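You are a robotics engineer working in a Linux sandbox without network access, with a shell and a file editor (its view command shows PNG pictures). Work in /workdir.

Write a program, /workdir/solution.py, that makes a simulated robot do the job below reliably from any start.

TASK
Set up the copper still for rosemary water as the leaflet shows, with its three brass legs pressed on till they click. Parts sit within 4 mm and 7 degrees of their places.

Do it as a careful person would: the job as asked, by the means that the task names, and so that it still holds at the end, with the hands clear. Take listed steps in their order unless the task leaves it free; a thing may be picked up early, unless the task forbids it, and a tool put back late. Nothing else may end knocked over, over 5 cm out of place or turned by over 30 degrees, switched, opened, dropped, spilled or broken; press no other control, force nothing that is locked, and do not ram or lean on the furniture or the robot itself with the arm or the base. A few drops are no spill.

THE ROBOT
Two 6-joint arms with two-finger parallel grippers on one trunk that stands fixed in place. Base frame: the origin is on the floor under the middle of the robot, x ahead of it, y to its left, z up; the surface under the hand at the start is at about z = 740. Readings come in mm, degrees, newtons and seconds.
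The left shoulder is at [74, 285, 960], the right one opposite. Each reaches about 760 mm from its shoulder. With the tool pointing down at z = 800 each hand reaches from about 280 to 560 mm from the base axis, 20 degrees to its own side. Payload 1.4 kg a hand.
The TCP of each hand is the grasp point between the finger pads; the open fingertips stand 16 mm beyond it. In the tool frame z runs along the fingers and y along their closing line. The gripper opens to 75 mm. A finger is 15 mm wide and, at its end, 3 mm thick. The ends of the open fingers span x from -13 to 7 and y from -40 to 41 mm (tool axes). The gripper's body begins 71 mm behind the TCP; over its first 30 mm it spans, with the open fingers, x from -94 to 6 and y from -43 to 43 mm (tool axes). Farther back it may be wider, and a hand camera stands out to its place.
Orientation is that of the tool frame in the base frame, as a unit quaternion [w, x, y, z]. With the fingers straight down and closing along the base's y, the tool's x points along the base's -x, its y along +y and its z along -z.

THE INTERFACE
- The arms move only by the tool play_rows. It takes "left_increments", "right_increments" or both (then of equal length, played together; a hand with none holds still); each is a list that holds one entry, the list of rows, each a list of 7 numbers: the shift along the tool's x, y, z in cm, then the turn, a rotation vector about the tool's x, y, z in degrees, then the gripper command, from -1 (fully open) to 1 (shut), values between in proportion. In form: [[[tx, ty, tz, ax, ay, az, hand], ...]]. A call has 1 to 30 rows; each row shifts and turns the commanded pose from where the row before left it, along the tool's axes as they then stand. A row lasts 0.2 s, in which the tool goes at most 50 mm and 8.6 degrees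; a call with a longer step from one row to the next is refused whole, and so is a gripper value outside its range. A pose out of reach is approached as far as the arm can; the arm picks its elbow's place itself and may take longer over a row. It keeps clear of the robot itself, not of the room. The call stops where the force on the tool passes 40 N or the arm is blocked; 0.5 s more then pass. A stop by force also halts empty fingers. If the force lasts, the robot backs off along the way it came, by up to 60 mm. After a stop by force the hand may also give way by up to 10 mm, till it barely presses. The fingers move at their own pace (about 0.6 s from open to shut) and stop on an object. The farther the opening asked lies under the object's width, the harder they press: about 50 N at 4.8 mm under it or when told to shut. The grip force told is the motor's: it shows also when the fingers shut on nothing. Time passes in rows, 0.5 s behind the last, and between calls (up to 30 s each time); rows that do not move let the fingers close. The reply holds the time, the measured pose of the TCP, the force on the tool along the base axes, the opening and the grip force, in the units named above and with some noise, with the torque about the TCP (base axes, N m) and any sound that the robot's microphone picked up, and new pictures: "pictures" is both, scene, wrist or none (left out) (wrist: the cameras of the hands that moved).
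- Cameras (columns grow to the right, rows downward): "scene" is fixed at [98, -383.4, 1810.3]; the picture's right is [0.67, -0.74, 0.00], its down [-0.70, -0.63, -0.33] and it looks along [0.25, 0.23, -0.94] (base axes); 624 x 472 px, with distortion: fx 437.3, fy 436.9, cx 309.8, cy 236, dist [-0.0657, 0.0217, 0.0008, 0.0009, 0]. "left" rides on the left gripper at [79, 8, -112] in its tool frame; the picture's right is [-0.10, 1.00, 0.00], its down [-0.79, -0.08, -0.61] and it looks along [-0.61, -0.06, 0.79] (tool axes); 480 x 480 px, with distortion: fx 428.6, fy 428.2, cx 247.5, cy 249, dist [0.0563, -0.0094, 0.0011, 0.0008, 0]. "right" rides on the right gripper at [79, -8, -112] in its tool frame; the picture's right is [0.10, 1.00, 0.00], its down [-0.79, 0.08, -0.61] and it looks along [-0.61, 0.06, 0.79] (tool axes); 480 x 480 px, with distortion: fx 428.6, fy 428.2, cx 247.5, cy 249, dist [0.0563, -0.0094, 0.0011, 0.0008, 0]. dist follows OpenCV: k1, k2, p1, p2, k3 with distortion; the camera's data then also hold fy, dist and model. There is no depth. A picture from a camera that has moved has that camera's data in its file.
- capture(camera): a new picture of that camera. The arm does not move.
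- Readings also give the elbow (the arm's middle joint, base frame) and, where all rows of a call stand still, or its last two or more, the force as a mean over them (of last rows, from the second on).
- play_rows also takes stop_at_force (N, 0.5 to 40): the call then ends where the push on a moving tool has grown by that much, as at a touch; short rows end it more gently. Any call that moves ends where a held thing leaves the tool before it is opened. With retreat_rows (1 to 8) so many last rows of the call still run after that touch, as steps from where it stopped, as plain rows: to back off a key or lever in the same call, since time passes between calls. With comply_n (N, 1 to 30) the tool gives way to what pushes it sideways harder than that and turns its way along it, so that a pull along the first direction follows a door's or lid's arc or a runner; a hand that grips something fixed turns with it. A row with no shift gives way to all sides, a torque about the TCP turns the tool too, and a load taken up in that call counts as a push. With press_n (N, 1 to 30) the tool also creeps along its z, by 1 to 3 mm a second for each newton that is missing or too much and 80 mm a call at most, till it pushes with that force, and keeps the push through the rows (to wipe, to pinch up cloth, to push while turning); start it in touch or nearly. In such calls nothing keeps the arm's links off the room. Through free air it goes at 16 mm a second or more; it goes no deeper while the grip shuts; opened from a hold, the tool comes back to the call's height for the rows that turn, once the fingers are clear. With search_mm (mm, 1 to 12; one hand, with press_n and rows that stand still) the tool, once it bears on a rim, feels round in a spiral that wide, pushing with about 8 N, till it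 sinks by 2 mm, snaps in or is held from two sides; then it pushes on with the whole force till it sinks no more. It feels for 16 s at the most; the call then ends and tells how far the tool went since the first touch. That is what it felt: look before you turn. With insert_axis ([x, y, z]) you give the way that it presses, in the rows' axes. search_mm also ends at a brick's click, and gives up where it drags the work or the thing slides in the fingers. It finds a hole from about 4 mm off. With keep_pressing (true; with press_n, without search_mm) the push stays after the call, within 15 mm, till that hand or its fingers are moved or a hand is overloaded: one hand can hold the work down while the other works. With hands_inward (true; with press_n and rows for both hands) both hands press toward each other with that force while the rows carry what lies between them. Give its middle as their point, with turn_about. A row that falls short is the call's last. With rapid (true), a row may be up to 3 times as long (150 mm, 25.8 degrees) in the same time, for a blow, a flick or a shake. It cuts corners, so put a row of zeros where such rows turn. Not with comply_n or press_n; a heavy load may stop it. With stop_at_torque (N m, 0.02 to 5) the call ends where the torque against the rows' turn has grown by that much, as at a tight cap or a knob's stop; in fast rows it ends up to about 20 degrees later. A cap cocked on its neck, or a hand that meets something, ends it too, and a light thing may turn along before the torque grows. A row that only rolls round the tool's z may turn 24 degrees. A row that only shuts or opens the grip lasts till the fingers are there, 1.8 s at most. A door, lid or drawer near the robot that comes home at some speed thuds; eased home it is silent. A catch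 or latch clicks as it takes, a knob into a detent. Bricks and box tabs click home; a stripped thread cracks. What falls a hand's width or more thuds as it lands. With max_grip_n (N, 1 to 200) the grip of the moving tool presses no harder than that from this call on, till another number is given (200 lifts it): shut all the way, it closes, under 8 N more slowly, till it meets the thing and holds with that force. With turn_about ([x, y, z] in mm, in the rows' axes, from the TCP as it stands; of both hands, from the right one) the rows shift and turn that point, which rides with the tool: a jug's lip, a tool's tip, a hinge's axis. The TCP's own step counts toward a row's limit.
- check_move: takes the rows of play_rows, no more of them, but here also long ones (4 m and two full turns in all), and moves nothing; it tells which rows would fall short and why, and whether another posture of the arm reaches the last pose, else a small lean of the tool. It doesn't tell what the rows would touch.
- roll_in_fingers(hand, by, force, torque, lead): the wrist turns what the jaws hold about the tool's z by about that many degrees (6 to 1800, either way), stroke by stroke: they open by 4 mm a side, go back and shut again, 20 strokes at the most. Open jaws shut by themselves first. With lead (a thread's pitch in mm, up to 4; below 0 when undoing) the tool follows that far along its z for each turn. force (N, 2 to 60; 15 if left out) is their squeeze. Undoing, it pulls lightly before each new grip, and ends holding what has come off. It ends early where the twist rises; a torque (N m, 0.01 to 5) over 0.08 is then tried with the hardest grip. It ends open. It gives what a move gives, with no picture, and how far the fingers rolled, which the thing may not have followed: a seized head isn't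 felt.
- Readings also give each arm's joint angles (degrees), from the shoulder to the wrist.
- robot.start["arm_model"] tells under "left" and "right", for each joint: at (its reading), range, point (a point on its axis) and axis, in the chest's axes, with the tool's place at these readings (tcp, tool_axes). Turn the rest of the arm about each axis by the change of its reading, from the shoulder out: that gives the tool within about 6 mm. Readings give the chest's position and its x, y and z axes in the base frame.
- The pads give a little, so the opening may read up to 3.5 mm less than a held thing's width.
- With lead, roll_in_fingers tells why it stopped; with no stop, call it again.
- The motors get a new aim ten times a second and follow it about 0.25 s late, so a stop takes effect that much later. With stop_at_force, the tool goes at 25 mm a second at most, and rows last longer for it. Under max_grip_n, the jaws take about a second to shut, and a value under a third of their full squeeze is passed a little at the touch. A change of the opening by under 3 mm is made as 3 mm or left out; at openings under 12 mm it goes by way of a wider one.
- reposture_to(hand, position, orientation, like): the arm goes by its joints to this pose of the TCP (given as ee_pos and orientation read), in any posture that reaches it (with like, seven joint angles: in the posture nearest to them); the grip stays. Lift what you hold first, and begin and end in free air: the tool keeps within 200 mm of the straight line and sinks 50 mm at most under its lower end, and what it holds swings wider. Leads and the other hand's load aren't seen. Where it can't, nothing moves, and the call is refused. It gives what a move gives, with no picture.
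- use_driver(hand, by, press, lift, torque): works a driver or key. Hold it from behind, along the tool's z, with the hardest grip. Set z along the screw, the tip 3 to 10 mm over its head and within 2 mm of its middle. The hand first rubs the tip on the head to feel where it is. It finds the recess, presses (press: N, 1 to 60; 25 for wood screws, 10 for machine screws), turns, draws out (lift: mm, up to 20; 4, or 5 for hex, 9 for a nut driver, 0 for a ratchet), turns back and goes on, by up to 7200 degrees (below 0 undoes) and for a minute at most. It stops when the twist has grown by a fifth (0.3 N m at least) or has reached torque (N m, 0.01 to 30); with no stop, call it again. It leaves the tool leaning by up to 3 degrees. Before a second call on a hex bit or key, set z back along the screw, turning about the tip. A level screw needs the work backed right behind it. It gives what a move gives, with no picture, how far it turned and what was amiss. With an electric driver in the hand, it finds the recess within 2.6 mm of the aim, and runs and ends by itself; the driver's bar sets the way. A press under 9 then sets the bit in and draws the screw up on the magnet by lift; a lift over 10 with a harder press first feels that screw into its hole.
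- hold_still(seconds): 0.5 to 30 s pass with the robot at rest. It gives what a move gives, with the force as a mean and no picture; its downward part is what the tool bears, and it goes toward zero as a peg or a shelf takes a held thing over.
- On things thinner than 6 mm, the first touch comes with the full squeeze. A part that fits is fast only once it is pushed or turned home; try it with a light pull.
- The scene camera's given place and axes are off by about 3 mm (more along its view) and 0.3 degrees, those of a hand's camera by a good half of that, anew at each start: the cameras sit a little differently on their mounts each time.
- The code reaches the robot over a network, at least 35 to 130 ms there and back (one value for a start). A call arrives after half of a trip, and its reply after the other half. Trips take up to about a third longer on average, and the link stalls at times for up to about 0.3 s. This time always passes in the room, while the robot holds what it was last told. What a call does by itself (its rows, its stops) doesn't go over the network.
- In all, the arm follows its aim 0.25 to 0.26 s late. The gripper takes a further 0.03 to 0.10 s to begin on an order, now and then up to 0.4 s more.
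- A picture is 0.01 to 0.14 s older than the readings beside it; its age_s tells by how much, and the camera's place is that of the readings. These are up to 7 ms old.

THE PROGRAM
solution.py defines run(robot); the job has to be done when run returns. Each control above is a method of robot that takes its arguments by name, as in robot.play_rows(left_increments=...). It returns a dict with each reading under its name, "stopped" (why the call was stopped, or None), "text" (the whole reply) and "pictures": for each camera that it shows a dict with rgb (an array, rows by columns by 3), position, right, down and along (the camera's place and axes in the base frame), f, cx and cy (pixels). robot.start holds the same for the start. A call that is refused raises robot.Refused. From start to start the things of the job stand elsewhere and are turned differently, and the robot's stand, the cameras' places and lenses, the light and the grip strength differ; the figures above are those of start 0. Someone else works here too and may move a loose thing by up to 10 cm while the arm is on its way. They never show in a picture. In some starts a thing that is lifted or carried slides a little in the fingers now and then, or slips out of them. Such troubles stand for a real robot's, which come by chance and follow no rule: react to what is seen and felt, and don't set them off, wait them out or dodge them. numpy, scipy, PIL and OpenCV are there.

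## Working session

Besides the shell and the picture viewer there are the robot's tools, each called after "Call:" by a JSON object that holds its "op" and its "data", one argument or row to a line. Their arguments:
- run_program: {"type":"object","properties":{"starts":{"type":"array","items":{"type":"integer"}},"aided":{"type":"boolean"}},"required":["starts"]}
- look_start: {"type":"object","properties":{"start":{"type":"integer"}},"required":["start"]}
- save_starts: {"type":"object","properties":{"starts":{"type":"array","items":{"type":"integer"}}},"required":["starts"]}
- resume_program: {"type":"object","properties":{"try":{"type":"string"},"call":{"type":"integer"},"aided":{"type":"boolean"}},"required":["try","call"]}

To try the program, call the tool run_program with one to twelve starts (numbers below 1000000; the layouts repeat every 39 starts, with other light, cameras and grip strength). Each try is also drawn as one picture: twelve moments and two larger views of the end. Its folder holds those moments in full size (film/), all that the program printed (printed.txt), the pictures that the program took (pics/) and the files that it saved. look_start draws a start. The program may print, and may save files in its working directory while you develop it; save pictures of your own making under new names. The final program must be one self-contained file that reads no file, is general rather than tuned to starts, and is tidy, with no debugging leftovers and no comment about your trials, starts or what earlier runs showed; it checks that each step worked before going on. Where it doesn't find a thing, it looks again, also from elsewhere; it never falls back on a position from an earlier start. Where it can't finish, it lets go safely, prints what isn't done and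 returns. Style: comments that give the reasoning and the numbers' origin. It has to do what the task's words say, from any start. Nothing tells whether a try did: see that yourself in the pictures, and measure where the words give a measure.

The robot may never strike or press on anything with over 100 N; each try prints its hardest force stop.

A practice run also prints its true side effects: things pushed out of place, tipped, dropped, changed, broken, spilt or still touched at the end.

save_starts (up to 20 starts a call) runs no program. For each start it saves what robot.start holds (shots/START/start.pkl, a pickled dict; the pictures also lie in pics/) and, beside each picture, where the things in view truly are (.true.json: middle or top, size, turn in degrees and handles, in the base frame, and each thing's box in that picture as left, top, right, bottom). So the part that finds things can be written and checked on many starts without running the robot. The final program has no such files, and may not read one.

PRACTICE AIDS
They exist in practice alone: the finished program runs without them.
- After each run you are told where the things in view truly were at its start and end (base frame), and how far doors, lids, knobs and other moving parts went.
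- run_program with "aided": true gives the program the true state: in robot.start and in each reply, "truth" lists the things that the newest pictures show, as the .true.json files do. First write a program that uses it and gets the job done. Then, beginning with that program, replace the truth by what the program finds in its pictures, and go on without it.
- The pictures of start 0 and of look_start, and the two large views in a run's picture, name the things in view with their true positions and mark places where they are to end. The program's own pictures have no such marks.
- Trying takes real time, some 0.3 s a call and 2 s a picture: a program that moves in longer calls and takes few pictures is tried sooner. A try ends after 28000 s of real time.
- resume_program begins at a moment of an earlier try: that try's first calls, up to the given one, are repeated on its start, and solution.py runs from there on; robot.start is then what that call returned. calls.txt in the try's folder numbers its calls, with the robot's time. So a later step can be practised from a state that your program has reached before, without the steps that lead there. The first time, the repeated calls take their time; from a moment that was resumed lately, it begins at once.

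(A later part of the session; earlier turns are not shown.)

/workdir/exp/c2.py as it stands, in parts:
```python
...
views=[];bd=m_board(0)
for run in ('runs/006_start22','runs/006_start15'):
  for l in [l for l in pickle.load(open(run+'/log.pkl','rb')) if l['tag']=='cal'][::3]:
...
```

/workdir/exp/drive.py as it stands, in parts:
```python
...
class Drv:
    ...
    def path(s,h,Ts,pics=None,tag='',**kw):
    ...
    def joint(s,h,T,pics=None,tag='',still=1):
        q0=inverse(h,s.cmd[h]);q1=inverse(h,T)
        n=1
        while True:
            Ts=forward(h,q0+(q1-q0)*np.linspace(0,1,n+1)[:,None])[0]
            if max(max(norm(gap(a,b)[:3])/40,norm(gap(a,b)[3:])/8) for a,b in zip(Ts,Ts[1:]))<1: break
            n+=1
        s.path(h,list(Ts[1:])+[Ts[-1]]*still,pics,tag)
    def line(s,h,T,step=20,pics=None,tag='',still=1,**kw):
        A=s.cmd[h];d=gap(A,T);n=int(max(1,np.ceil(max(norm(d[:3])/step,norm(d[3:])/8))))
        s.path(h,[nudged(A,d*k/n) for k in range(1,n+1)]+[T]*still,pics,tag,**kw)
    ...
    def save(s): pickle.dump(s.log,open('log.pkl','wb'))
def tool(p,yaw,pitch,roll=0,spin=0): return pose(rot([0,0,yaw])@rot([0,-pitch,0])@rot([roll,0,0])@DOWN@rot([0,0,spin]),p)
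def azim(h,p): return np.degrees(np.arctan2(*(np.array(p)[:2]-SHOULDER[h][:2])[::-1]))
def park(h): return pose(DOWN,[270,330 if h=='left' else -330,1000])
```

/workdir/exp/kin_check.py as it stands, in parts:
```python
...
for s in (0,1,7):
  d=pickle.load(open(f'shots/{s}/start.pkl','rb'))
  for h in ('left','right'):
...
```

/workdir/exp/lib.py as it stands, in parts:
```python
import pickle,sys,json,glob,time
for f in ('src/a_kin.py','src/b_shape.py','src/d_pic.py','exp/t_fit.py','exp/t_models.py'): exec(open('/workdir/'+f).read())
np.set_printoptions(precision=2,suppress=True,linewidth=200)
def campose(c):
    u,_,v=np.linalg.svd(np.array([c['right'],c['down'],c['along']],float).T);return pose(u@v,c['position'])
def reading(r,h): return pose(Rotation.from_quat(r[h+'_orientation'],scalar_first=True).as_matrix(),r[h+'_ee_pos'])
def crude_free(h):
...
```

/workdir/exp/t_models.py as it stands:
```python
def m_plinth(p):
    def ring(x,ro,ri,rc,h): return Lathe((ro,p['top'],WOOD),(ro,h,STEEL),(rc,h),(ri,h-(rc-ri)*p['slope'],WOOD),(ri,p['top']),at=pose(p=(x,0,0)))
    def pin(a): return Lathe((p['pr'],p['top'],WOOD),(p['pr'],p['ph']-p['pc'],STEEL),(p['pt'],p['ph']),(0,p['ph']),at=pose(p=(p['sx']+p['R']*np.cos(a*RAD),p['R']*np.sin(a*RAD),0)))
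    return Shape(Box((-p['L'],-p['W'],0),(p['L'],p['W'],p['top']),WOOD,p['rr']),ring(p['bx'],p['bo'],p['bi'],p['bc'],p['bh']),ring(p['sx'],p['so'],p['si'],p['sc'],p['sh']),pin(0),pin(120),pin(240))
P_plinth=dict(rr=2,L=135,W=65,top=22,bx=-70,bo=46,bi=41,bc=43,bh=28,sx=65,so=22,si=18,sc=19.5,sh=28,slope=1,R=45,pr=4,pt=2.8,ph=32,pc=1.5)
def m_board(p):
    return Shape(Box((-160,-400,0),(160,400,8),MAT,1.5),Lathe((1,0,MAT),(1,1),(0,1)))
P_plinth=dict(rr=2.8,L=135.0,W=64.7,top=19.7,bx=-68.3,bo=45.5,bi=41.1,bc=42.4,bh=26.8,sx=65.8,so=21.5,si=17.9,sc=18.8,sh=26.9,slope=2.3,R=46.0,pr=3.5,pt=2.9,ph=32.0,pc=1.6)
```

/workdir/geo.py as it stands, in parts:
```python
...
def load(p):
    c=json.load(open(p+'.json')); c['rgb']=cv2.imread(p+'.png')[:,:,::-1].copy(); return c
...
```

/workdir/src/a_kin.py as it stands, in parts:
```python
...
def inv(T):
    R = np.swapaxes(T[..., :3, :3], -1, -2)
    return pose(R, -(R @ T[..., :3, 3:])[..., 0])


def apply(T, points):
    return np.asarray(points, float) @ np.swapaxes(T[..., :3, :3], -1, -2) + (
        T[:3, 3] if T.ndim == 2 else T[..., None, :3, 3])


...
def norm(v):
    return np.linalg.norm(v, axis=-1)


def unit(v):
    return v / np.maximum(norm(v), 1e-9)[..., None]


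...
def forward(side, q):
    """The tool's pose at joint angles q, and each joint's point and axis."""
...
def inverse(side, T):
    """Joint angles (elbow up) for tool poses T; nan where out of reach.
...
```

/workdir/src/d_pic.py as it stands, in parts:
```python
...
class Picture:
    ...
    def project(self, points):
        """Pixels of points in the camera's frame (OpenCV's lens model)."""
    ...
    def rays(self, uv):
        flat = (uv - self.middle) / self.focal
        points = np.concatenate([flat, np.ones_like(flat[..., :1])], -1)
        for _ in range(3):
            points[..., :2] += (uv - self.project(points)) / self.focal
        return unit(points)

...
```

View /workdir/v/o.png

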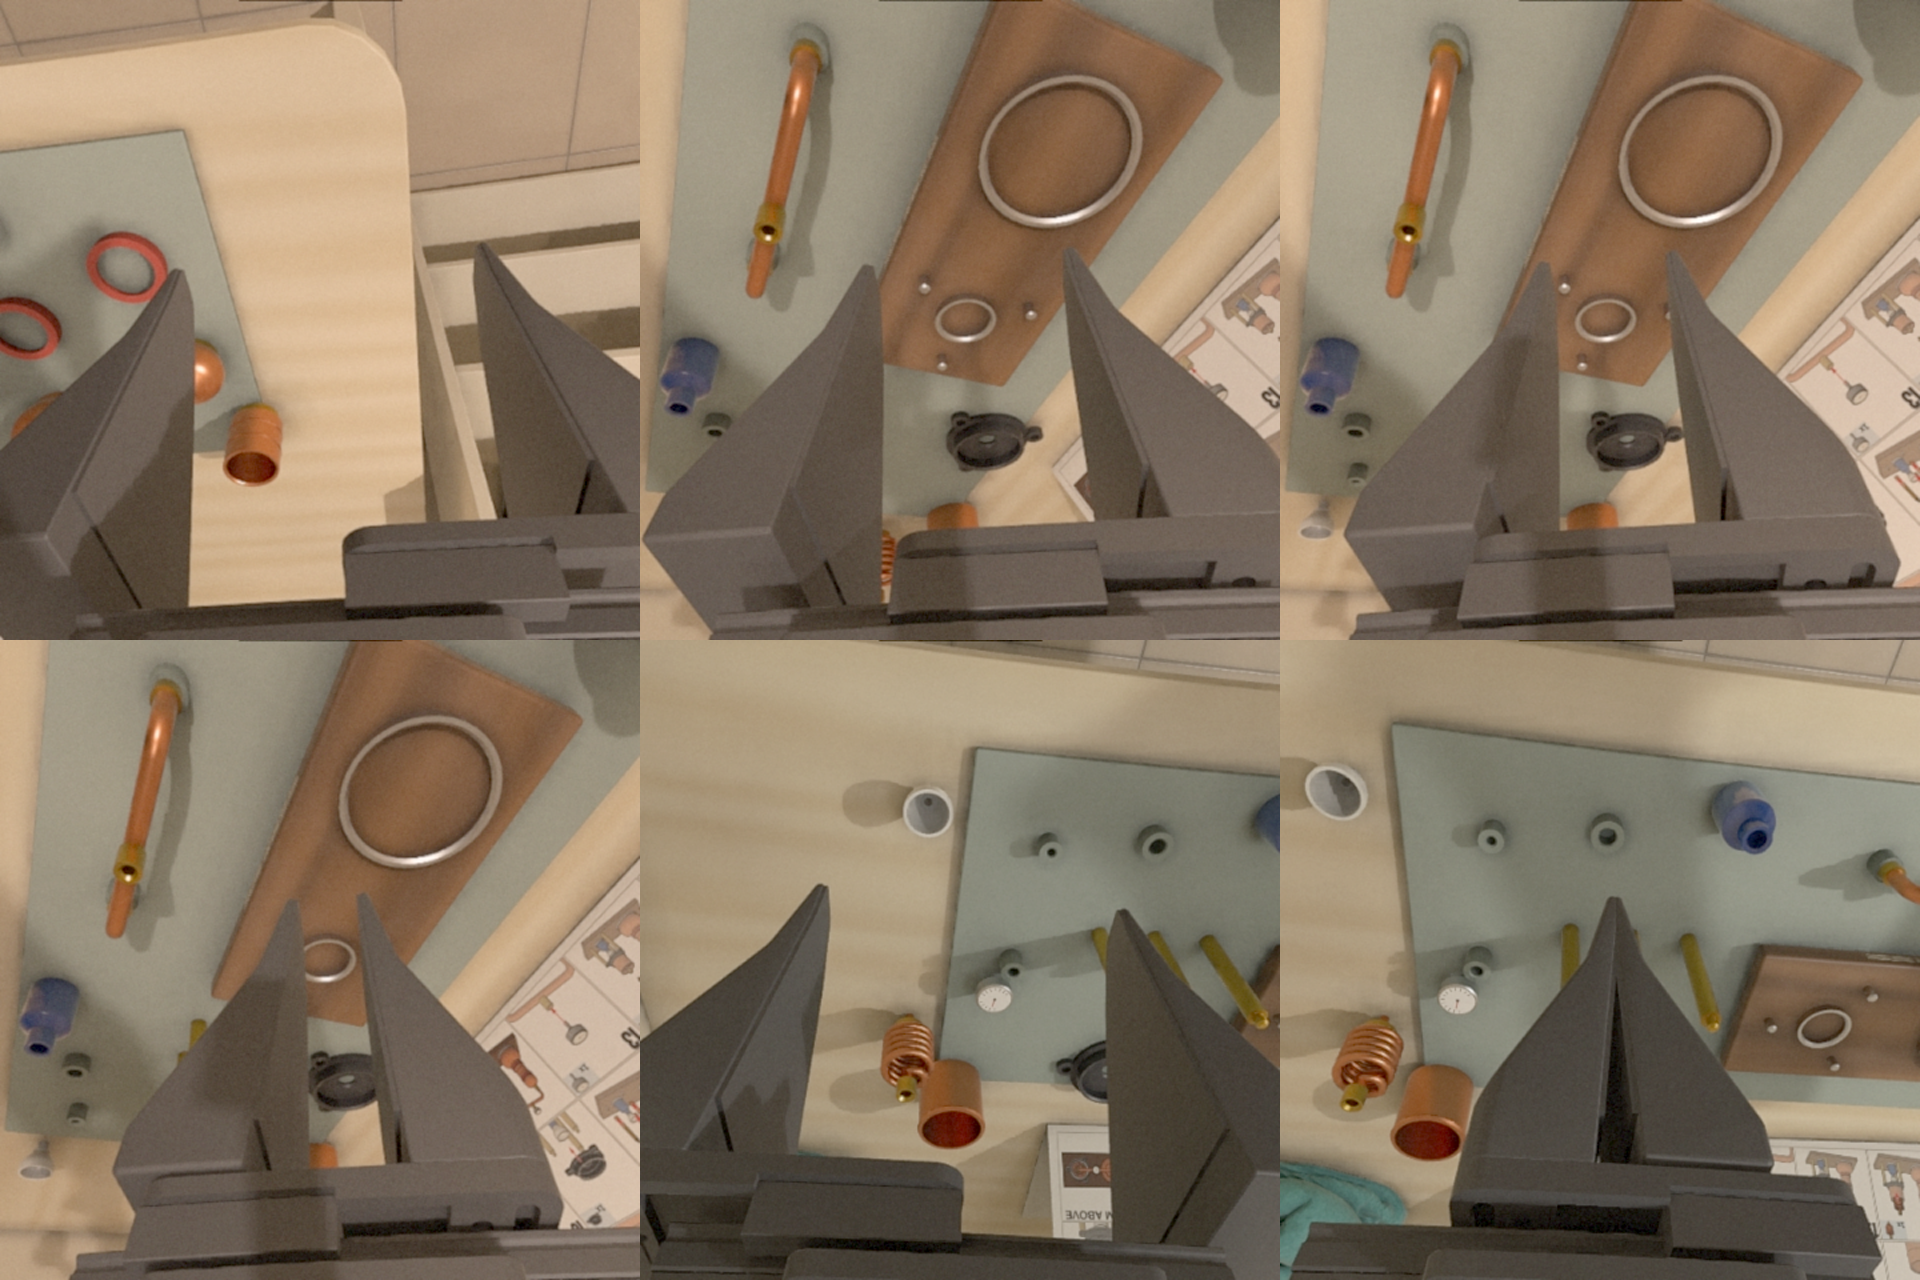

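```bash
cd /workdir && cat > exp/g2.py <<'E'
exec(open('/workdir/exp/lib.py').read())
L=pickle.load(open('runs/007_start15/log.pkl','rb'))
r=L[23]['r'];c=r['pictures']['left'];M=inv(reading(r,'left'))@campose(c);print(M)
r2=L[26]['r'];print(inv(reading(r2,'right'))@campose(r2['pictures']['right']))
print({k:v for k,v in c.items() if k!='rgb'})
pic=Picture(c,crude_free('left'))
def ray(u,v): return M[:3,:3]@pic.rays(np.array([u,v])*0.75-0.125)
def tri(sign,obs):
    A=np.zeros((3,3));b=np.zeros(3)
    for w,u,v in obs:
        d=ray(u,v);o=M[:3,3]-sign*Y*w/2;P=np.eye(3)-np.outer(d,d);A+=P;b+=P@o
    return np.linalg.solve(A,b)
print('tip-',tri(-1,[(75,183,269),(49,232,265),(30.1,270,262),(14.9,299,261)]))
print('tip+',tri(1,[(75,480,243),(49,427,248),(30.1,389,252),(14.9,358,255)]))
print('outer base-',tri(-1,[(49,4,540),(30.1,64,535),(14.9,113,528)]))
print('inner base-',tri(-1,[(75,48,540),(49,133,528),(30.1,195,521)]))
print('bar corner+',tri(1,[(75,345,530),(49,262,538),(30.1,198,540),(14.9,150,544)]))
print('bar end+',tri(1,[(30.1,618,560),(14.9,563,568)]))
def on(u,v,k,val):
    d=ray(u,v);return M[:3,3]+d*(val-M[k,3])/d[k]
print('inner silhouette -',[on(u,v,1,-37.5).round(0) for u,v in((183,269),(190,290),(194,320),(193,400),(191,500),(189,605))])
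print('inner silhouette +',[on(u,v,1,37.5).round(0) for u,v in((478,245),(474,270),(478,310),(489,400),(504,518))])
for x in (6,):
  print('outer -',[(on(u,v,0,x)+Y*7.45).round(0) for u,v in((289,261),(270,300),(248,337),(200,402),(160,456),(130,498),(113,528))])
  print('outer +',[(on(u,v,0,x)-Y*7.45).round(0) for u,v in((366,255),(390,295),(415,328),(470,388),(510,440),(535,490),(553,525))])
E
python3 exp/g2.py; cat > exp/g3.py <<'E'
exec(open('/workdir/exp/lib.py').read())
L=pickle.load(open('runs/007_start15/log.pkl','rb'))
ims=[]
for i in (5,7,9,11,13,15):
    r=L[i]['r'];c=r['pictures']['right'];pic=Picture(c,crude_free('right'));T=inv(campose(c))@reading(r,'left')
    im=cv2.resize((255*(c['rgb'][:,:,::-1]/255.)**0.6).astype(np.uint8),None,fx=4/3,fy=4/3,interpolation=cv2.INTER_CUBIC)
    ims.append(im[::-1,::-1])
cv2.imwrite('v/o.png',np.vstack([np.hstack(ims[:3]),np.hstack(ims[3:])]))
E
python3 exp/g3.py
```

```text
[[  -0.1    -0.79   -0.61   78.89]
 [   1.     -0.08   -0.06    7.1 ]
 [  -0.     -0.61    0.79 -113.05]
 [   0.      0.      0.      1.  ]]
[[   0.1    -0.79   -0.61   78.79]
 [   1.      0.08    0.06   -7.89]
 [   0.     -0.61    0.79 -113.63]
 [   0.      0.      0.      1.  ]]
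{'position': array([ 350.4,  143.6, 1061.4]), 'right': array([0.9 , 0.43, 0.09]), 'down': array([ 0.24, -0.64,  0.73]), 'along': array([ 0.37, -0.63, -0.68]), 'f': 428.6, 'cx': 247.5, 'cy': 249.0, 'fy': 428.2, 'dist': array([ 0.06, -0.01,  0.  ,  0.  ,  0.  ]), 'model': 'radial', 'age_s': 0.028}
tip- [ 5.29 -0.4  12.92]
tip+ [ 5.99 -0.23 11.95]
outer base- [  3.32 -26.48 -61.17]
inner base- [  5.11  -5.35 -62.4 ]
bar corner+ [  2.06 -35.44 -63.05]
bar end+ [  0.56  24.59 -68.87]
inner silhouette - [array([  6., -38.,  12.]), array([ -1., -38.,  13.]), array([ -8., -38.,   9.]), array([-21., -38.,  -8.]), array([-35., -38., -28.]), array([-48., -38., -47.])]
inner silhouette + [array([ 4., 38., 15.]), array([-5., 38., 17.]), array([-13.,  38.,  10.]), array([-28.,  38.,  -8.]), array([-47.,  38., -30.])]
outer - [array([ 6., -3., 12.]), array([ 6., -6., -5.]), array([  6., -10., -18.]), array([  6., -17., -37.]), array([  6., -21., -49.]), array([  6., -24., -57.]), array([  6., -25., -63.])]
outer + [array([ 6.,  2., 11.]), array([ 6.,  6., -7.]), array([  6.,  10., -20.]), array([  6.,  18., -38.]), array([  6.,  22., -51.]), array([  6.,  23., -60.]), array([  6.,  24., -66.])]
```

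View /workdir/v/o.png

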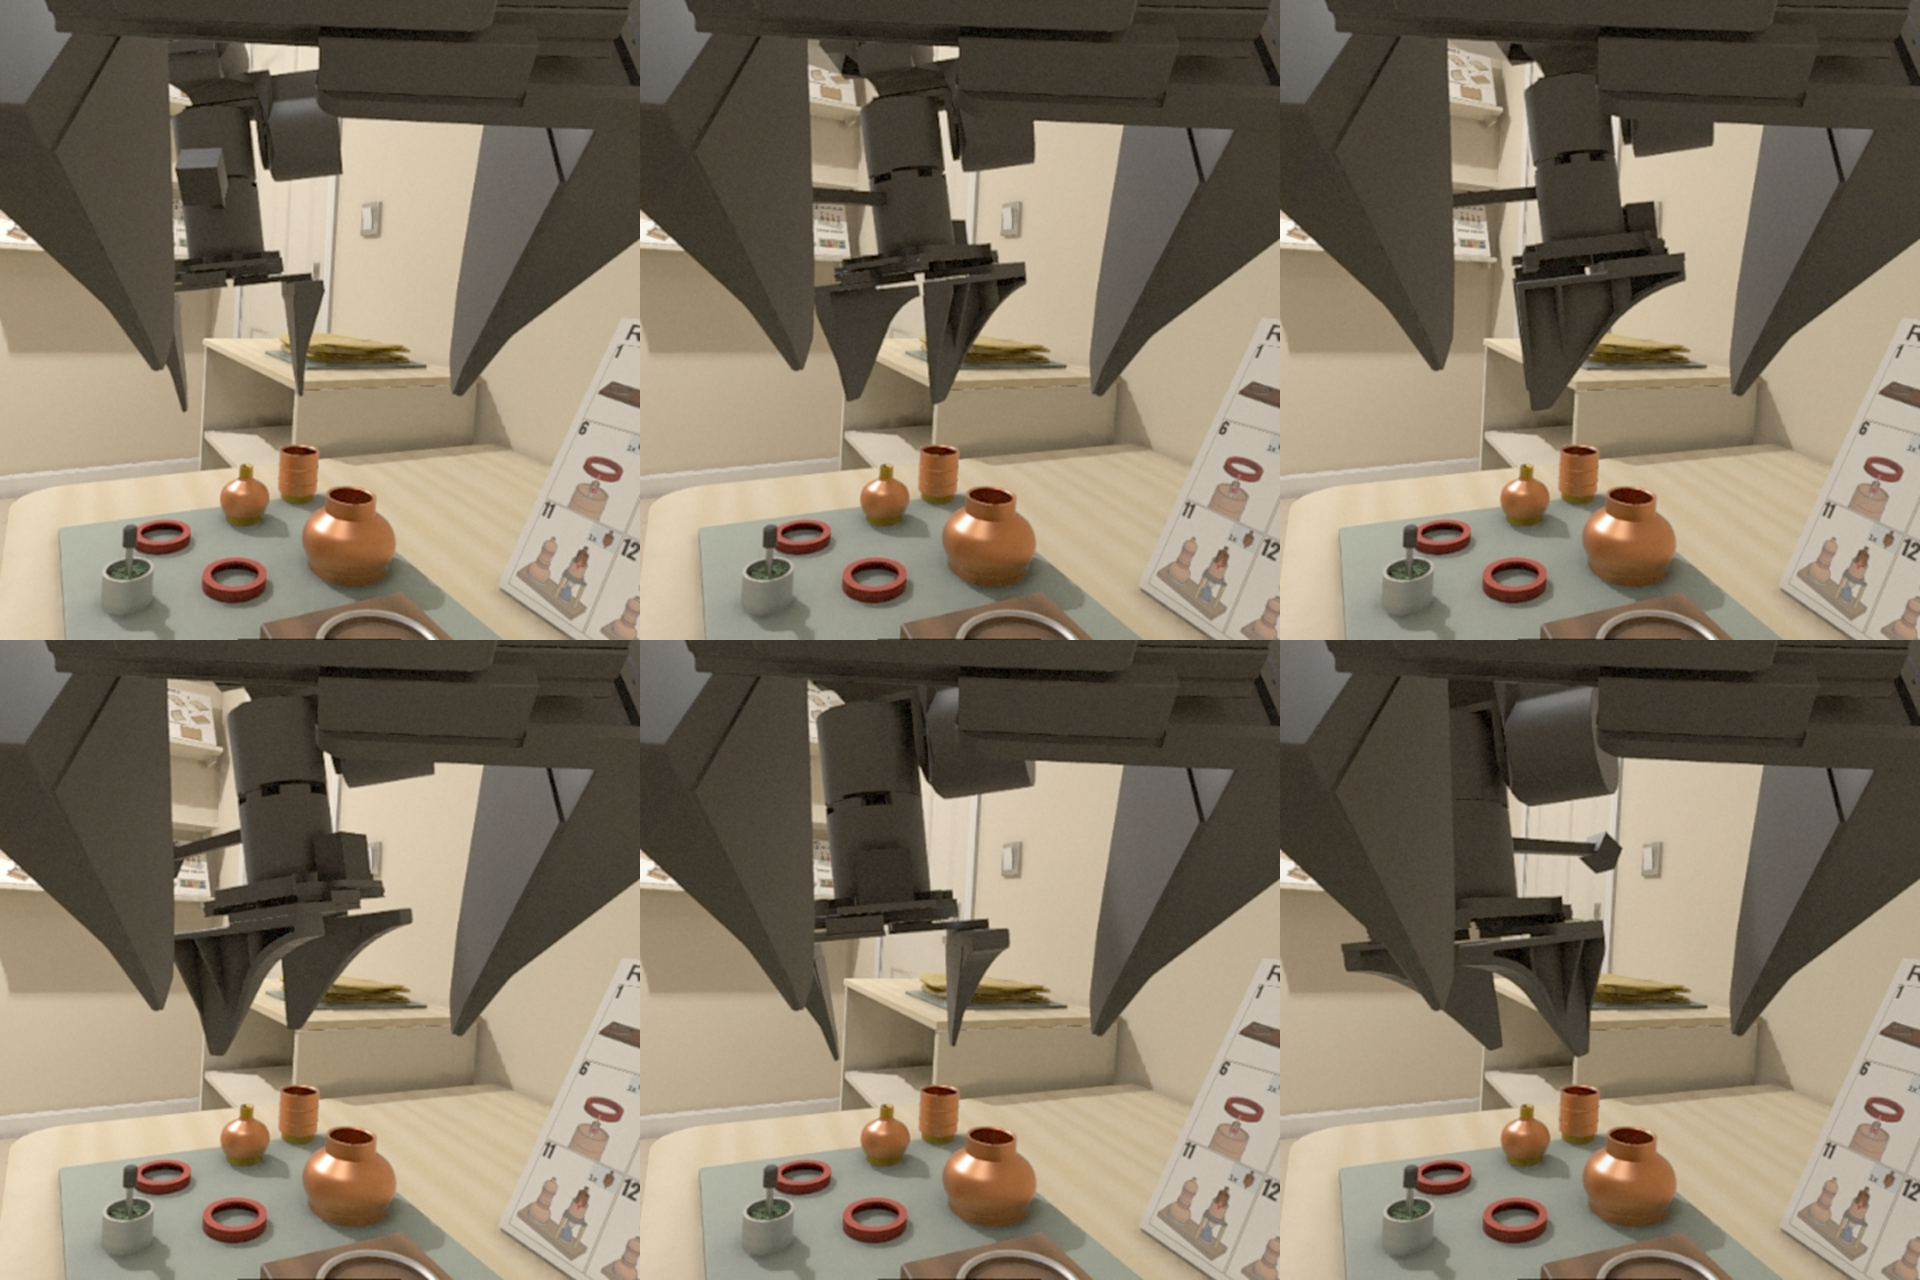

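```bash
cd /workdir && cat > exp/k1.py <<'E'
exec(open('/workdir/exp/lib.py').read())
np.set_printoptions(precision=5)
L=pickle.load(open('runs/007_start15/log.pkl','rb'))
r=L[23]['r']
for k,v in r.items():
    if k not in('pictures','truth','text'): print(k,repr(v))
print({k:v for k,v in r['pictures']['left'].items() if k!='rgb'})
np.set_printoptions(precision=2)
for run in ('runs/007_start15','runs/006_start22'):
  L=pickle.load(open(run+'/log.pkl','rb'))
  for h in ('left','right'):
    tau=[];lag=[]
    for l in L:
        if l['h']!=h: continue
        T=reading(l['r'],h);q=inverse(h,T);_,P,A=forward(h,q);F=np.array(l['r'][h+'_force']);M=np.array(l['r'][h+'_moment'])
        tau.append([A[j]@(np.cross(T[:3,3]-P[j],F)/1000+M) for j in range(6)]);lag.append(inverse(h,l['cmd'])-q)
    tau=np.array(tau);lag=np.array(lag)
    print(run,h,len(tau))
    for j in range(6):
        p=np.polyfit(lag[:,j],tau[:,j],1);print(j+1,np.round(p,3),np.std(tau[:,j]-np.polyval(p,lag[:,j])).round(3),np.percentile(lag[:,j],[0,10,50,90,100]))
E
python3 exp/k1.py; cat runs/007_start15/printed.txt | cut -c1-260 | tail -62
```

```text
stopped None
t 40.4
left_ee_pos [400.1, 61.0, 962.6]
left_orientation [0.089, 0.492, 0.866, -0.01]
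left_force [-0.2, 0.1, -0.8]
left_mean force [0.24, 0.04, 0.36]
left_moment [-0.04, 0.04, 0.04]
left_gripper_width 49.0
left_finger_force 0.0
left_joint angles [37.5, 32.3, 0.0, 66.1, 71.2, 90.2, -21.7]
left_elbow [187.9, 202.1, 1183.1]
right_ee_pos [329.5, -171.6, 1019.4]
right_orientation [0.361, -0.449, 0.79, 0.21]
right_force [1.4, 0.4, 0.5]
right_mean force [1.09, -0.25, 0.18]
right_moment [-0.04, 0.03, -0.03]
right_gripper_width 75.0
right_finger_force 0.1
right_joint angles [11.3, -20.4, 0.0, 121.3, 41.5, 55.4, -35.9]
right_elbow [-10.1, -314.1, 1206.9]
left joints allow a turn about the tool's z of [90.0, -140.0]
chest position [0.1, -0.1, 959.9]
chest axes [[1.0, 0.0, 0.0], [0.0, 1.0, 0.0], [0.0, 0.0, 1.0]]
{'position': array([ 350.4,  143.6, 1061.4]), 'right': array([0.8984, 0.4307, 0.0859]), 'down': array([ 0.2391, -0.6438,  0.7269]), 'along': array([ 0.3684, -0.6325, -0.6814]), 'f': 428.6, 'cx': 247.5, 'cy': 249.0, 'fy': 428.2, 'dist': array([ 0.0563, -0.0094,  0.0011,  0.0008,  0.    ]), 'model': 'radial', 'age_s': 0.028}
runs/007_start15 left 15
1 [-0.28 -0.05] 0.222 [-0.36 -0.34 -0.18  0.16  0.43]
2 [0.29 0.  ] 0.259 [-0.97 -0.91  0.17  0.73  1.04]
3 [-1.23 -0.04] 0.599 [-1.22 -0.79  0.27  0.41  0.46]
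4 [0.79 0.08] 0.606 [-0.5  -0.42 -0.14  0.45  0.59]
5 [-0.13 -0.02] 0.093 [-0.52 -0.47 -0.19  0.29  0.54]
6 [-0.09  0.05] 0.077 [-0.51 -0.35  0.35  0.61  0.67]
runs/007_start15 right 39
1 [-0.2  -0.04] 0.192 [-0.57 -0.03  0.04  0.12  0.24]
2 [-0.65 -0.93] 1.687 [-4.02 -1.14  0.    2.44  3.58]
3 [-0.39 -0.42] 0.776 [-4.69 -0.56  0.4   0.83  1.3 ]
4 [0.  0.1] 0.323 [-4.42 -2.81 -0.85  0.92  9.5 ]
5 [-0.13  0.01] 0.074 [-0.63 -0.57  0.18  0.33  0.39]
6 [-0.06  0.  ] 0.035 [-0.33 -0.25  0.23  0.39  0.46]
runs/006_start22 left 50
1 [-0.33  0.13] 0.307 [-0.42 -0.22  0.09  0.37  0.6 ]
2 [0.38 0.06] 0.409 [-1.43 -1.09  0.5   1.08  1.38]
3 [-1.04 -0.07] 0.764 [-2.34 -1.43 -0.34  0.91  1.31]
4 [ 0.79 -0.01] 0.722 [-1.13 -0.55  0.23  0.91  1.45]
5 [ 0.02 -0.03] 0.099 [-0.73 -0.55 -0.08  0.65  0.8 ]
6 [-0.07  0.01] 0.104 [-0.51 -0.39  0.16  0.61  0.94]
runs/006_start22 right 50
1 [-0.2   0.01] 0.17 [-0.73 -0.38 -0.03  0.21  0.54]
2 [0.21 0.06] 0.379 [-1.15 -1.   -0.16  0.85  1.33]
3 [-1.15  0.03] 0.631 [-1.24 -0.74 -0.01  0.86  1.23]
4 [ 0.41 -0.03] 0.607 [-1.13 -0.78  0.15  0.7   1.13]
5 [-0.03  0.  ] 0.092 [-0.86 -0.74  0.22  0.88  1.05]
6 [-0.1  -0.02] 0.082 [-0.87 -0.54  0.17  0.54  0.95]
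right_gripper_width: 0.0
right_finger_force: 38.7
right_joint angles: [31.0, 52.1, 0.0, 73.0, 34.2, 90.0, 0.6]
right_elbow: [256.0, -182.0, 1121.9]
right joints allow a turn about the tool's z of: [120.0, -120.0]
chest position: [0.1, -0.1, 959.9]
chest axes: [[1.0, 0.0, 0.0], [0.0, 1.0, 0.0], [0.0, 0.0, 1.0]]
stopped in row 9 (right hand): the force on the tool changed by as much as was asked; the commanded pose now lies on the row's line, as far along as the tool got
still [494.3 -38.6 789.7] cmd-meas [0. 0. 0. 0. 0. 0.] lag [0. 0. 0. 0. 0. 0.] [0.0, 0.8, 0.5] [-0.01, 0.02, -0.01] None 75.8
still [494.3 -38.6 789.7] cmd-meas [0. 0. 0. 0. 0. 0.] lag [0. 0. 0. 0. 0. 0.] [0.0, -0.6, 0.3] [-0.02, 0.01, 0.04] None 77.0
still [494.3 -38.6 789.7] cmd-meas [0. 0. 0. 0. 0. 0.] lag [0. 0. 0. 0. 0. 0.] [0.4, 0.5, 0.5] [-0.05, -0.03, -0.02] None 78.1
up [489.5 -41.3 796.4] cmd-meas [ 3.5   1.3  13.6   0.31 -0.95 -0.36] lag [ 0.01 -1.18 -0.91  1.11  0.33  0.28] [-3.3, -2.0, -1.2] [0.11, -0.06, 0.01] None 79.9
up [489.6 -41.7 815.5] cmd-meas [ 3.4   1.7  14.5   0.57 -1.12 -0.23] lag [ 0.   -1.32 -0.8   0.87  0.16  0.19] [0.5, 0.2, -1.7] [0.06, -0.04, -0.01] None 81.5
repost [490.3 -41.3 827.2] cmd-meas [ 2.7   1.3  12.8   0.54 -1.01 -0.22] lag [-0.01 -1.22 -0.6   0.68  0.12  0.18] [0.1, -0.8, -1.8] [0.04, -0.03, 0.02] None 82.2
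t: 82.2
left_ee_pos: [271.9, 330.7, 999.1]
left_orientation: [0.001, 0.004, 1.0, 0.005]
left_force: [0.3, 0.0, 0.3]
left_moment: [0.03, 0.0, 0.03]
left_gripper_width: 49.0
left_finger_force: 0.2
left_joint angles: [-6.4, -3.2, 0.0, 103.3, 79.7, 90.6, -6.9]
left_elbow: [65.0, 301.2, 1224.1]
right_ee_pos: [490.3, -41.3, 827.2]
right_orientation: [0.158, -0.257, 0.952, 0.043]
right_force: [0.1, -0.8, -1.8]
right_moment: [0.04, -0.03, 0.02]
right_gripper_width: 0.0
right_finger_force: 38.5
right_joint angles: [31.0, 49.7, 0.0, 68.2, 43.2, 90.1, 0.7]
right_elbow: [249.9, -186.1, 1131.0]
chest position: [0.1, -0.1, 959.9]
chest axes: [[1.0, 0.0, 0.0], [0.0, 1.0, 0.0], [0.0, 0.0, 1.0]]
down [492.3 -39.9 821.8] cmd-meas [ 0.7  -0.1  -1.8  -0.03 -0.2  -0.27] lag [ 0.    0.1   0.26 -0.53  0.21  0.21] [1.7, 0.9, 0.8] [0.01, 0.01, 0.02] None 83.8
up [491.1 -40.8 828.3] cmd-meas [ 1.9   0.8  11.7   0.37 -0.82 -0.23] lag [ 0.01 -1.13 -0.55  0.78  0.18  0.19] [-0.6, -0.7, -2.1] [0.08, 0.01, 0.0] None 85.4
down [494.7 -38.7 805.3] cmd-meas [ -1.7   -1.3  -10.3   -0.42   0.41  -0.3 ] lag [ 0.04  0.91  0.69 -1.02  0.26  0.27] [-0.3, 0.3, 1.4] [-0.01, 0.07, 0.01] None 87.9
press [496.2 -37.6 786.7] cmd-meas [-3.2  -2.4   8.3  -0.36  0.54 -0.17] lag [-0.03 -1.09 -0.08  1.82  0.08  0.12] [-3.6, -3.5, 15.0] [-0.05, 0.21, 0.01] None 90.5
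t: 90.5
left_ee_pos: [271.9, 330.8, 999.1]
left_orientation: [0.001, 0.004, 1.0, 0.005]
left_force: [-0.2, -0.1, -0.2]
left_mean force: [0.1, 0.08, -0.03]
left_moment: [0.03, 0.01, 0.01]
left_gripper_width: 49.0
left_finger_force: 0.0
left_joint angles: [-6.4, -3.2, 0.0, 103.3, 79.7, 90.6, -6.9]
left_elbow: [65.0, 301.2, 1224.1]
right_ee_pos: [496.2, -37.6, 786.7]
right_orientation: [0.173, -0.256, 0.95, 0.047]
right_force: [-3.6, -3.5, 15.0]
right_mean force: [-1.32, -1.13, 9.16]
right_moment: [-0.05, 0.21, 0.01]
right_gripper_width: 0.0
right_finger_force: 38.7
right_joint angles: [31.0, 52.8, 0.0, 72.4, 34.0, 90.2, 0.8]
right_elbow: [257.3, -180.8, 1119.0]
right joints allow a turn about the tool's z of: [120.0, -120.0]
chest position: [-0.2, -0.1, 959.9]
chest axes: [[1.0, 0.0, 0.0003], [0.0, 1.0, 0.0], [-0.0003, 0.0, 1.0]]
still [496.2 -37.6 786.7] cmd-meas [-3.2  -2.4   8.3  -0.36  0.54 -0.17] lag [-0.03 -1.09 -0.08  1.82  0.08  0.12] [-3.7, -2.0, 15.2] [-0.13, 0.23, -0.01] None 91.7
still [496.2 -37.6 786.7] cmd-meas [-3.2  -2.4   8.3  -0.36  0.54 -0.17] lag [-0.03 -1.09 -0.08  1.82  0.08  0.12] [-3.6, -2.2, 15.4] [-0.08, 0.24, 0.03] None 92.8
up [496.2 -37.4 789.6] cmd-meas [-3.2  -2.6  50.4  -0.5   0.62 -0.18] lag [-0.02 -4.02 -4.69  9.5   0.16  0.11] [-1.0, -0.7, 0.8] [0.08, -0.04, 0.02] None 95.4
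```

```bash
cd /workdir && cat > exp/room.py <<'E'
exec(open('/workdir/exp/lib.py').read())
tiles=[]
for s in map(int,sys.argv[1:]):
    st=pickle.load(open(f'shots/{s}/start.pkl','rb'));c=st['pictures']['scene']
    th=[]
    for f in glob.glob(f'shots/{s}/pics/*.true.json'): th+=json.load(open(f))['things']
    pp=[t for t in th if t['name']=='arched pipe']
    b=np.array(pp[0]['centre'][:2])+[105,0] if pp else np.array([430,-40])
    pic=Picture(c,lambda p:(np.ones(p.size[::-1],bool),np.ones(p.size[::-1],bool)))
    ys,xs=np.meshgrid(np.arange(900,-900,-3.8),np.arange(750,-500,-3.8))
    P=np.stack([xs+b[0],ys+b[1],0*xs+740],-1)
    uv=pic.project(apply(inv(campose(c)),P.reshape(-1,3))).reshape(P.shape[:2]+(2,)).astype(np.float32)
    im=cv2.remap(c['rgb'],uv,None,cv2.INTER_LINEAR)[:,:,::-1]
    im=(255*np.clip(im/np.percentile(im,99),0,1)**0.8).astype(np.uint8).copy()
    for x in range(-400,800,200): cv2.line(im,(0,int((750-x)/3.8)),(8,int((750-x)/3.8)),(0,0,255))
    for y in range(-800,900,200): cv2.line(im,(int((900-y)/3.8),0),(int((900-y)/3.8),8),(0,0,255))
    cv2.putText(im,f'{s} {b}',(15,25),0,0.6,(255,255,0),2);tiles.append(im)
while len(tiles)%4: tiles.append(tiles[0]*0)
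cv2.imwrite('v/o.png',np.vstack([np.hstack(tiles[i:i+4]) for i in range(0,len(tiles),4)]))
E
python3 exp/room.py 0 1 2 3 4 5 6 7 9 10 14 15 22 27 30 31 33 34 35 38
```

```text
(no output)
```

View /workdir/v/o.png

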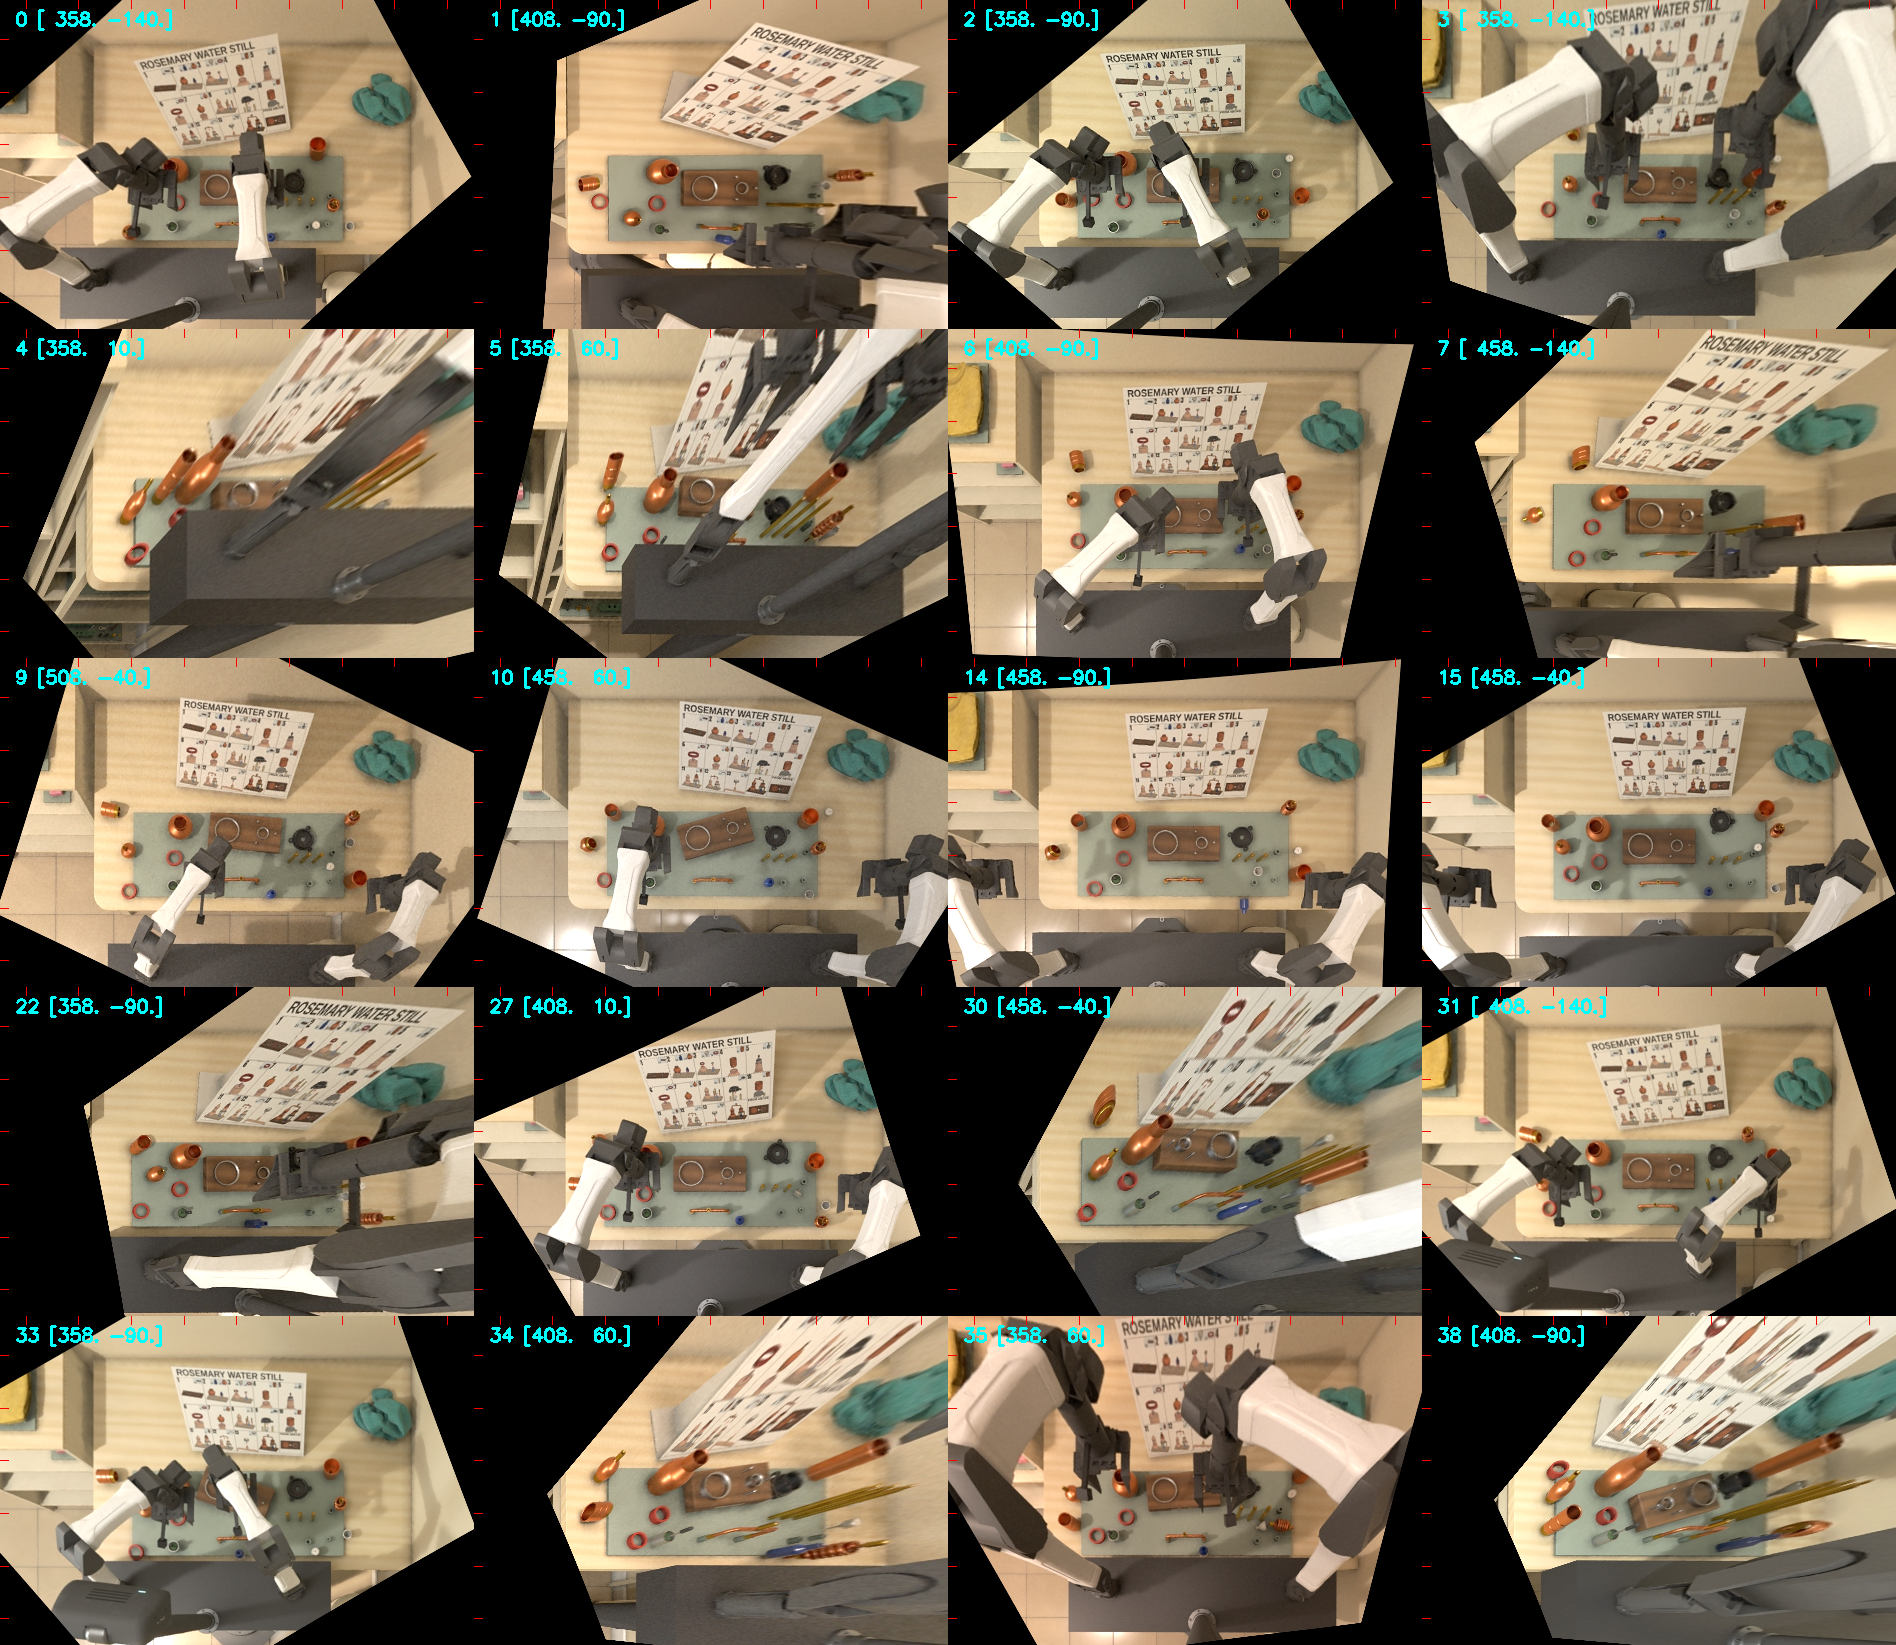

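```bash
cd /workdir && cat > exp/room2.py <<'E'
exec(open('/workdir/exp/lib.py').read())
B={0:(358,-140),2:(358,-90),6:(408,-90),14:(458,-90),15:(458,-40),10:(458,60),4:(358,10),5:(358,60),1:(408,-90),9:(508,-40),31:(408,-140),33:(358,-90),27:(408,10)}
order=[0,1,2,3,4,5,6,7,9,10,14,15,22,27,30,31,33,34,35,38]
def ray(s,u,v):
    i=order.index(s);u-=474*(i%4);v-=329*(i//4)
    c=np.array(pickle.load(open(f'shots/{s}/start.pkl','rb'))['pictures']['scene']['position'])
    return c,unit(np.array([750-3.8*v+B[s][0],900-3.8*u+B[s][1],740])-c)
def tri(obs):
    A=np.zeros((3,3));b=np.zeros(3)
    for s,u,v in obs:
        o,d=ray(s,u,v);P=np.eye(3)-np.outer(d,d);A+=P;b+=P@o
    x=np.linalg.solve(A,b);return x,[round(norm(np.cross(x-ray(*o)[0],ray(*o)[1]))) for o in obs]
print('front left top',tri([(0,60,248),(14,1033,933),(15,1520,936),(10,580,933),(4,187,508),(1,581,268),(9,108,944)]))
print('front right top',tri([(0,316,248),(2,1280,248),(14,1338,933),(15,1772,936),(10,857,933)]))
print('front left low',tri([(4,150,540),(5,622,560)]))
for s,u,v,u2,v2 in ((0,135,60,152,149),(2,1101,54,1131,141),(6,1123,383,1132,476),(9,181,698,178,784),(10,680,701,678,788),(14,1126,712,1136,800),(15,1603,709,1615,801),(27,635,1050,664,1134),(33,172,1366,192,1452)):
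    o,d=ray(s,u2,v2);foot=o+d*(740-o[2])/d[2];o,d=ray(s,u,v)
    print(s,foot[:2]-B[s],[((o+d*(z-o[2])/d[2])-foot).round(0) for z in (1000,1020)])
for s,a,b in ((0,(152,149),(289,129)),(2,(1131,141),(1245,133)),(6,(1132,476),(1240,468)),(9,(178,784),(286,798)),(10,(678,788),(789,800)),(14,(1136,800),(1248,792)),(15,(1615,801),(1726,797)),(27,(664,1134),(772,1117)),(33,(192,1452),(302,1455)),(1,(660,121),(768,146))):
    P=[]
    for p in (a,b):
        o,d=ray(s,*p);P.append((o+d*(740-o[2])/d[2])[:2]-B[s])
    print(s,P,(P[0]+P[1])/2,norm(P[0]-P[1]))
E
python3 exp/room2.py
```

```text
front left top (array([165.14, 446.57, 857.25]), [13, 10, 18, 63, 11, 15, 19])
front right top (array([ 165.45, -406.26, 1040.09]), [26, 5, 82, 31, 63])
front left low (array([171.39, 443.15, 803.  ]), [11, 11])
0 [183.8 322.4] [array([148., -89., 260.]), array([ 134., -100.,  280.])]
2 [214.2 204.6] [array([156.,  -2., 260.]), array([143., -11., 280.])]
6 [191.4 200.8] [array([162.,   4., 260.]), array([147.,   2., 280.])]
9 [271.2 223.6] [array([142., -12., 260.]), array([128., -12., 280.])]
10 [256.  124.8] [array([148., -19., 260.]), array([134., -20., 280.])]
14 [210.4 185.6] [array([153.,   5., 260.]), array([139.,   2., 280.])]
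15 [206.6 166.6] [array([168., -15., 260.]), array([154., -20., 280.])]
27 [191.4 178. ] [array([151.,  23., 260.]), array([138.,  16., 280.])]
33 [233.2 170.4] [array([159., -12., 260.]), array([146., -19., 280.])]
0 [array([183.8, 322.4]), array([ 259.8, -198.2])] [221.8  62.1] 526.1181996471896
2 [array([214.2, 204.6]), array([ 244.6, -228.6])] [229.4 -12. ] 434.26535666571425
6 [array([191.4, 200.8]), array([ 221.8, -209.6])] [206.6  -4.4] 411.5243856686989
9 [array([271.2, 223.6]), array([ 218. , -186.8])] [244.6  18.4] 413.83378305788426
10 [array([256. , 124.8]), array([ 210.4, -297. ])] [233.2 -86.1] 424.25770470316746
14 [array([210.4, 185.6]), array([ 240.8, -240. ])] [225.6 -27.2] 426.68433296759326
15 [array([206.6, 166.6]), array([ 221.8, -255.2])] [214.2 -44.3] 422.0737850186861
27 [array([191.4, 178. ]), array([ 256. , -232.4])] [223.7 -27.2] 415.4531501866364
33 [array([233.2, 170.4]), array([ 221.8, -247.6])] [227.5 -38.6] 418.1554256493631
1 [array([290.2, 193.2]), array([ 195.2, -217.2])] [242.7 -12. ] 421.2518961381658
```

```bash
cd /workdir && mkdir -p old && cp -r src old/src0 && sed -i "s#for f in ('src/a_kin.py','src/b_shape.py','src/d_pic.py'#for f in ('old/src0/a_kin.py','old/src0/b_shape.py','old/src0/d_pic.py'#" exp/lib.py && cat old/src0/a_kin.py exp/drive.py > solution.py && cat >> solution.py <<'E'
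def run(robot):
    D=Drv(robot)
    pl=np.array([t for t in robot.start['truth'] if t['name']=='still plinth'][0]['centre'])
    def sync(h):
        T=D.cmd[h];D.r=robot.reposture_to(hand=h,position=T[:3,3].tolist(),orientation=Rotation.from_matrix(T[:3,:3]).as_quat(scalar_first=True).tolist())
    for h in ('left','right'): D.joint(h,park(h));sync(h)
    h='right'
    p=pl+[-20,-66,70]
    T=tool(p,azim(h,p),25);D.joint(h,T,'wrist','arrive');q0=inverse(h,T)
    def go(q,tag,pics=None,still=0): D.path(h,[forward(h,q)[0]]*(1+still),pics,tag)
    go(q0,'wait',None,5);go(q0,'wait',None,10)
    # each pattern moves all joints at once
    sg=np.array([1,-1,1,-1,1,1.])
    seq=list(np.arange(0,1.61,0.1))+list(np.arange(1.5,-1.61,-0.1))+list(np.arange(-1.5,0.1,0.1))
    for i,a in enumerate(seq): go(q0+a*sg*[0.6,1,1,1,1,1],'ramp','wrist' if i%2==0 else None)
    go(q0,'wait',None,10)
    for a in (1.5,-1.5,2,-2,4,-4,0): go(q0+a*sg*[0.6,1,1,1,1,1]*0.5,'pre');go(q0+a*sg*[0.6,1,1,1,1,1],'jump','wrist');go(q0+a*sg*[0.6,1,1,1,1,1],'wait',None,2)
    D.save()
E
```

```text
(no output)
```

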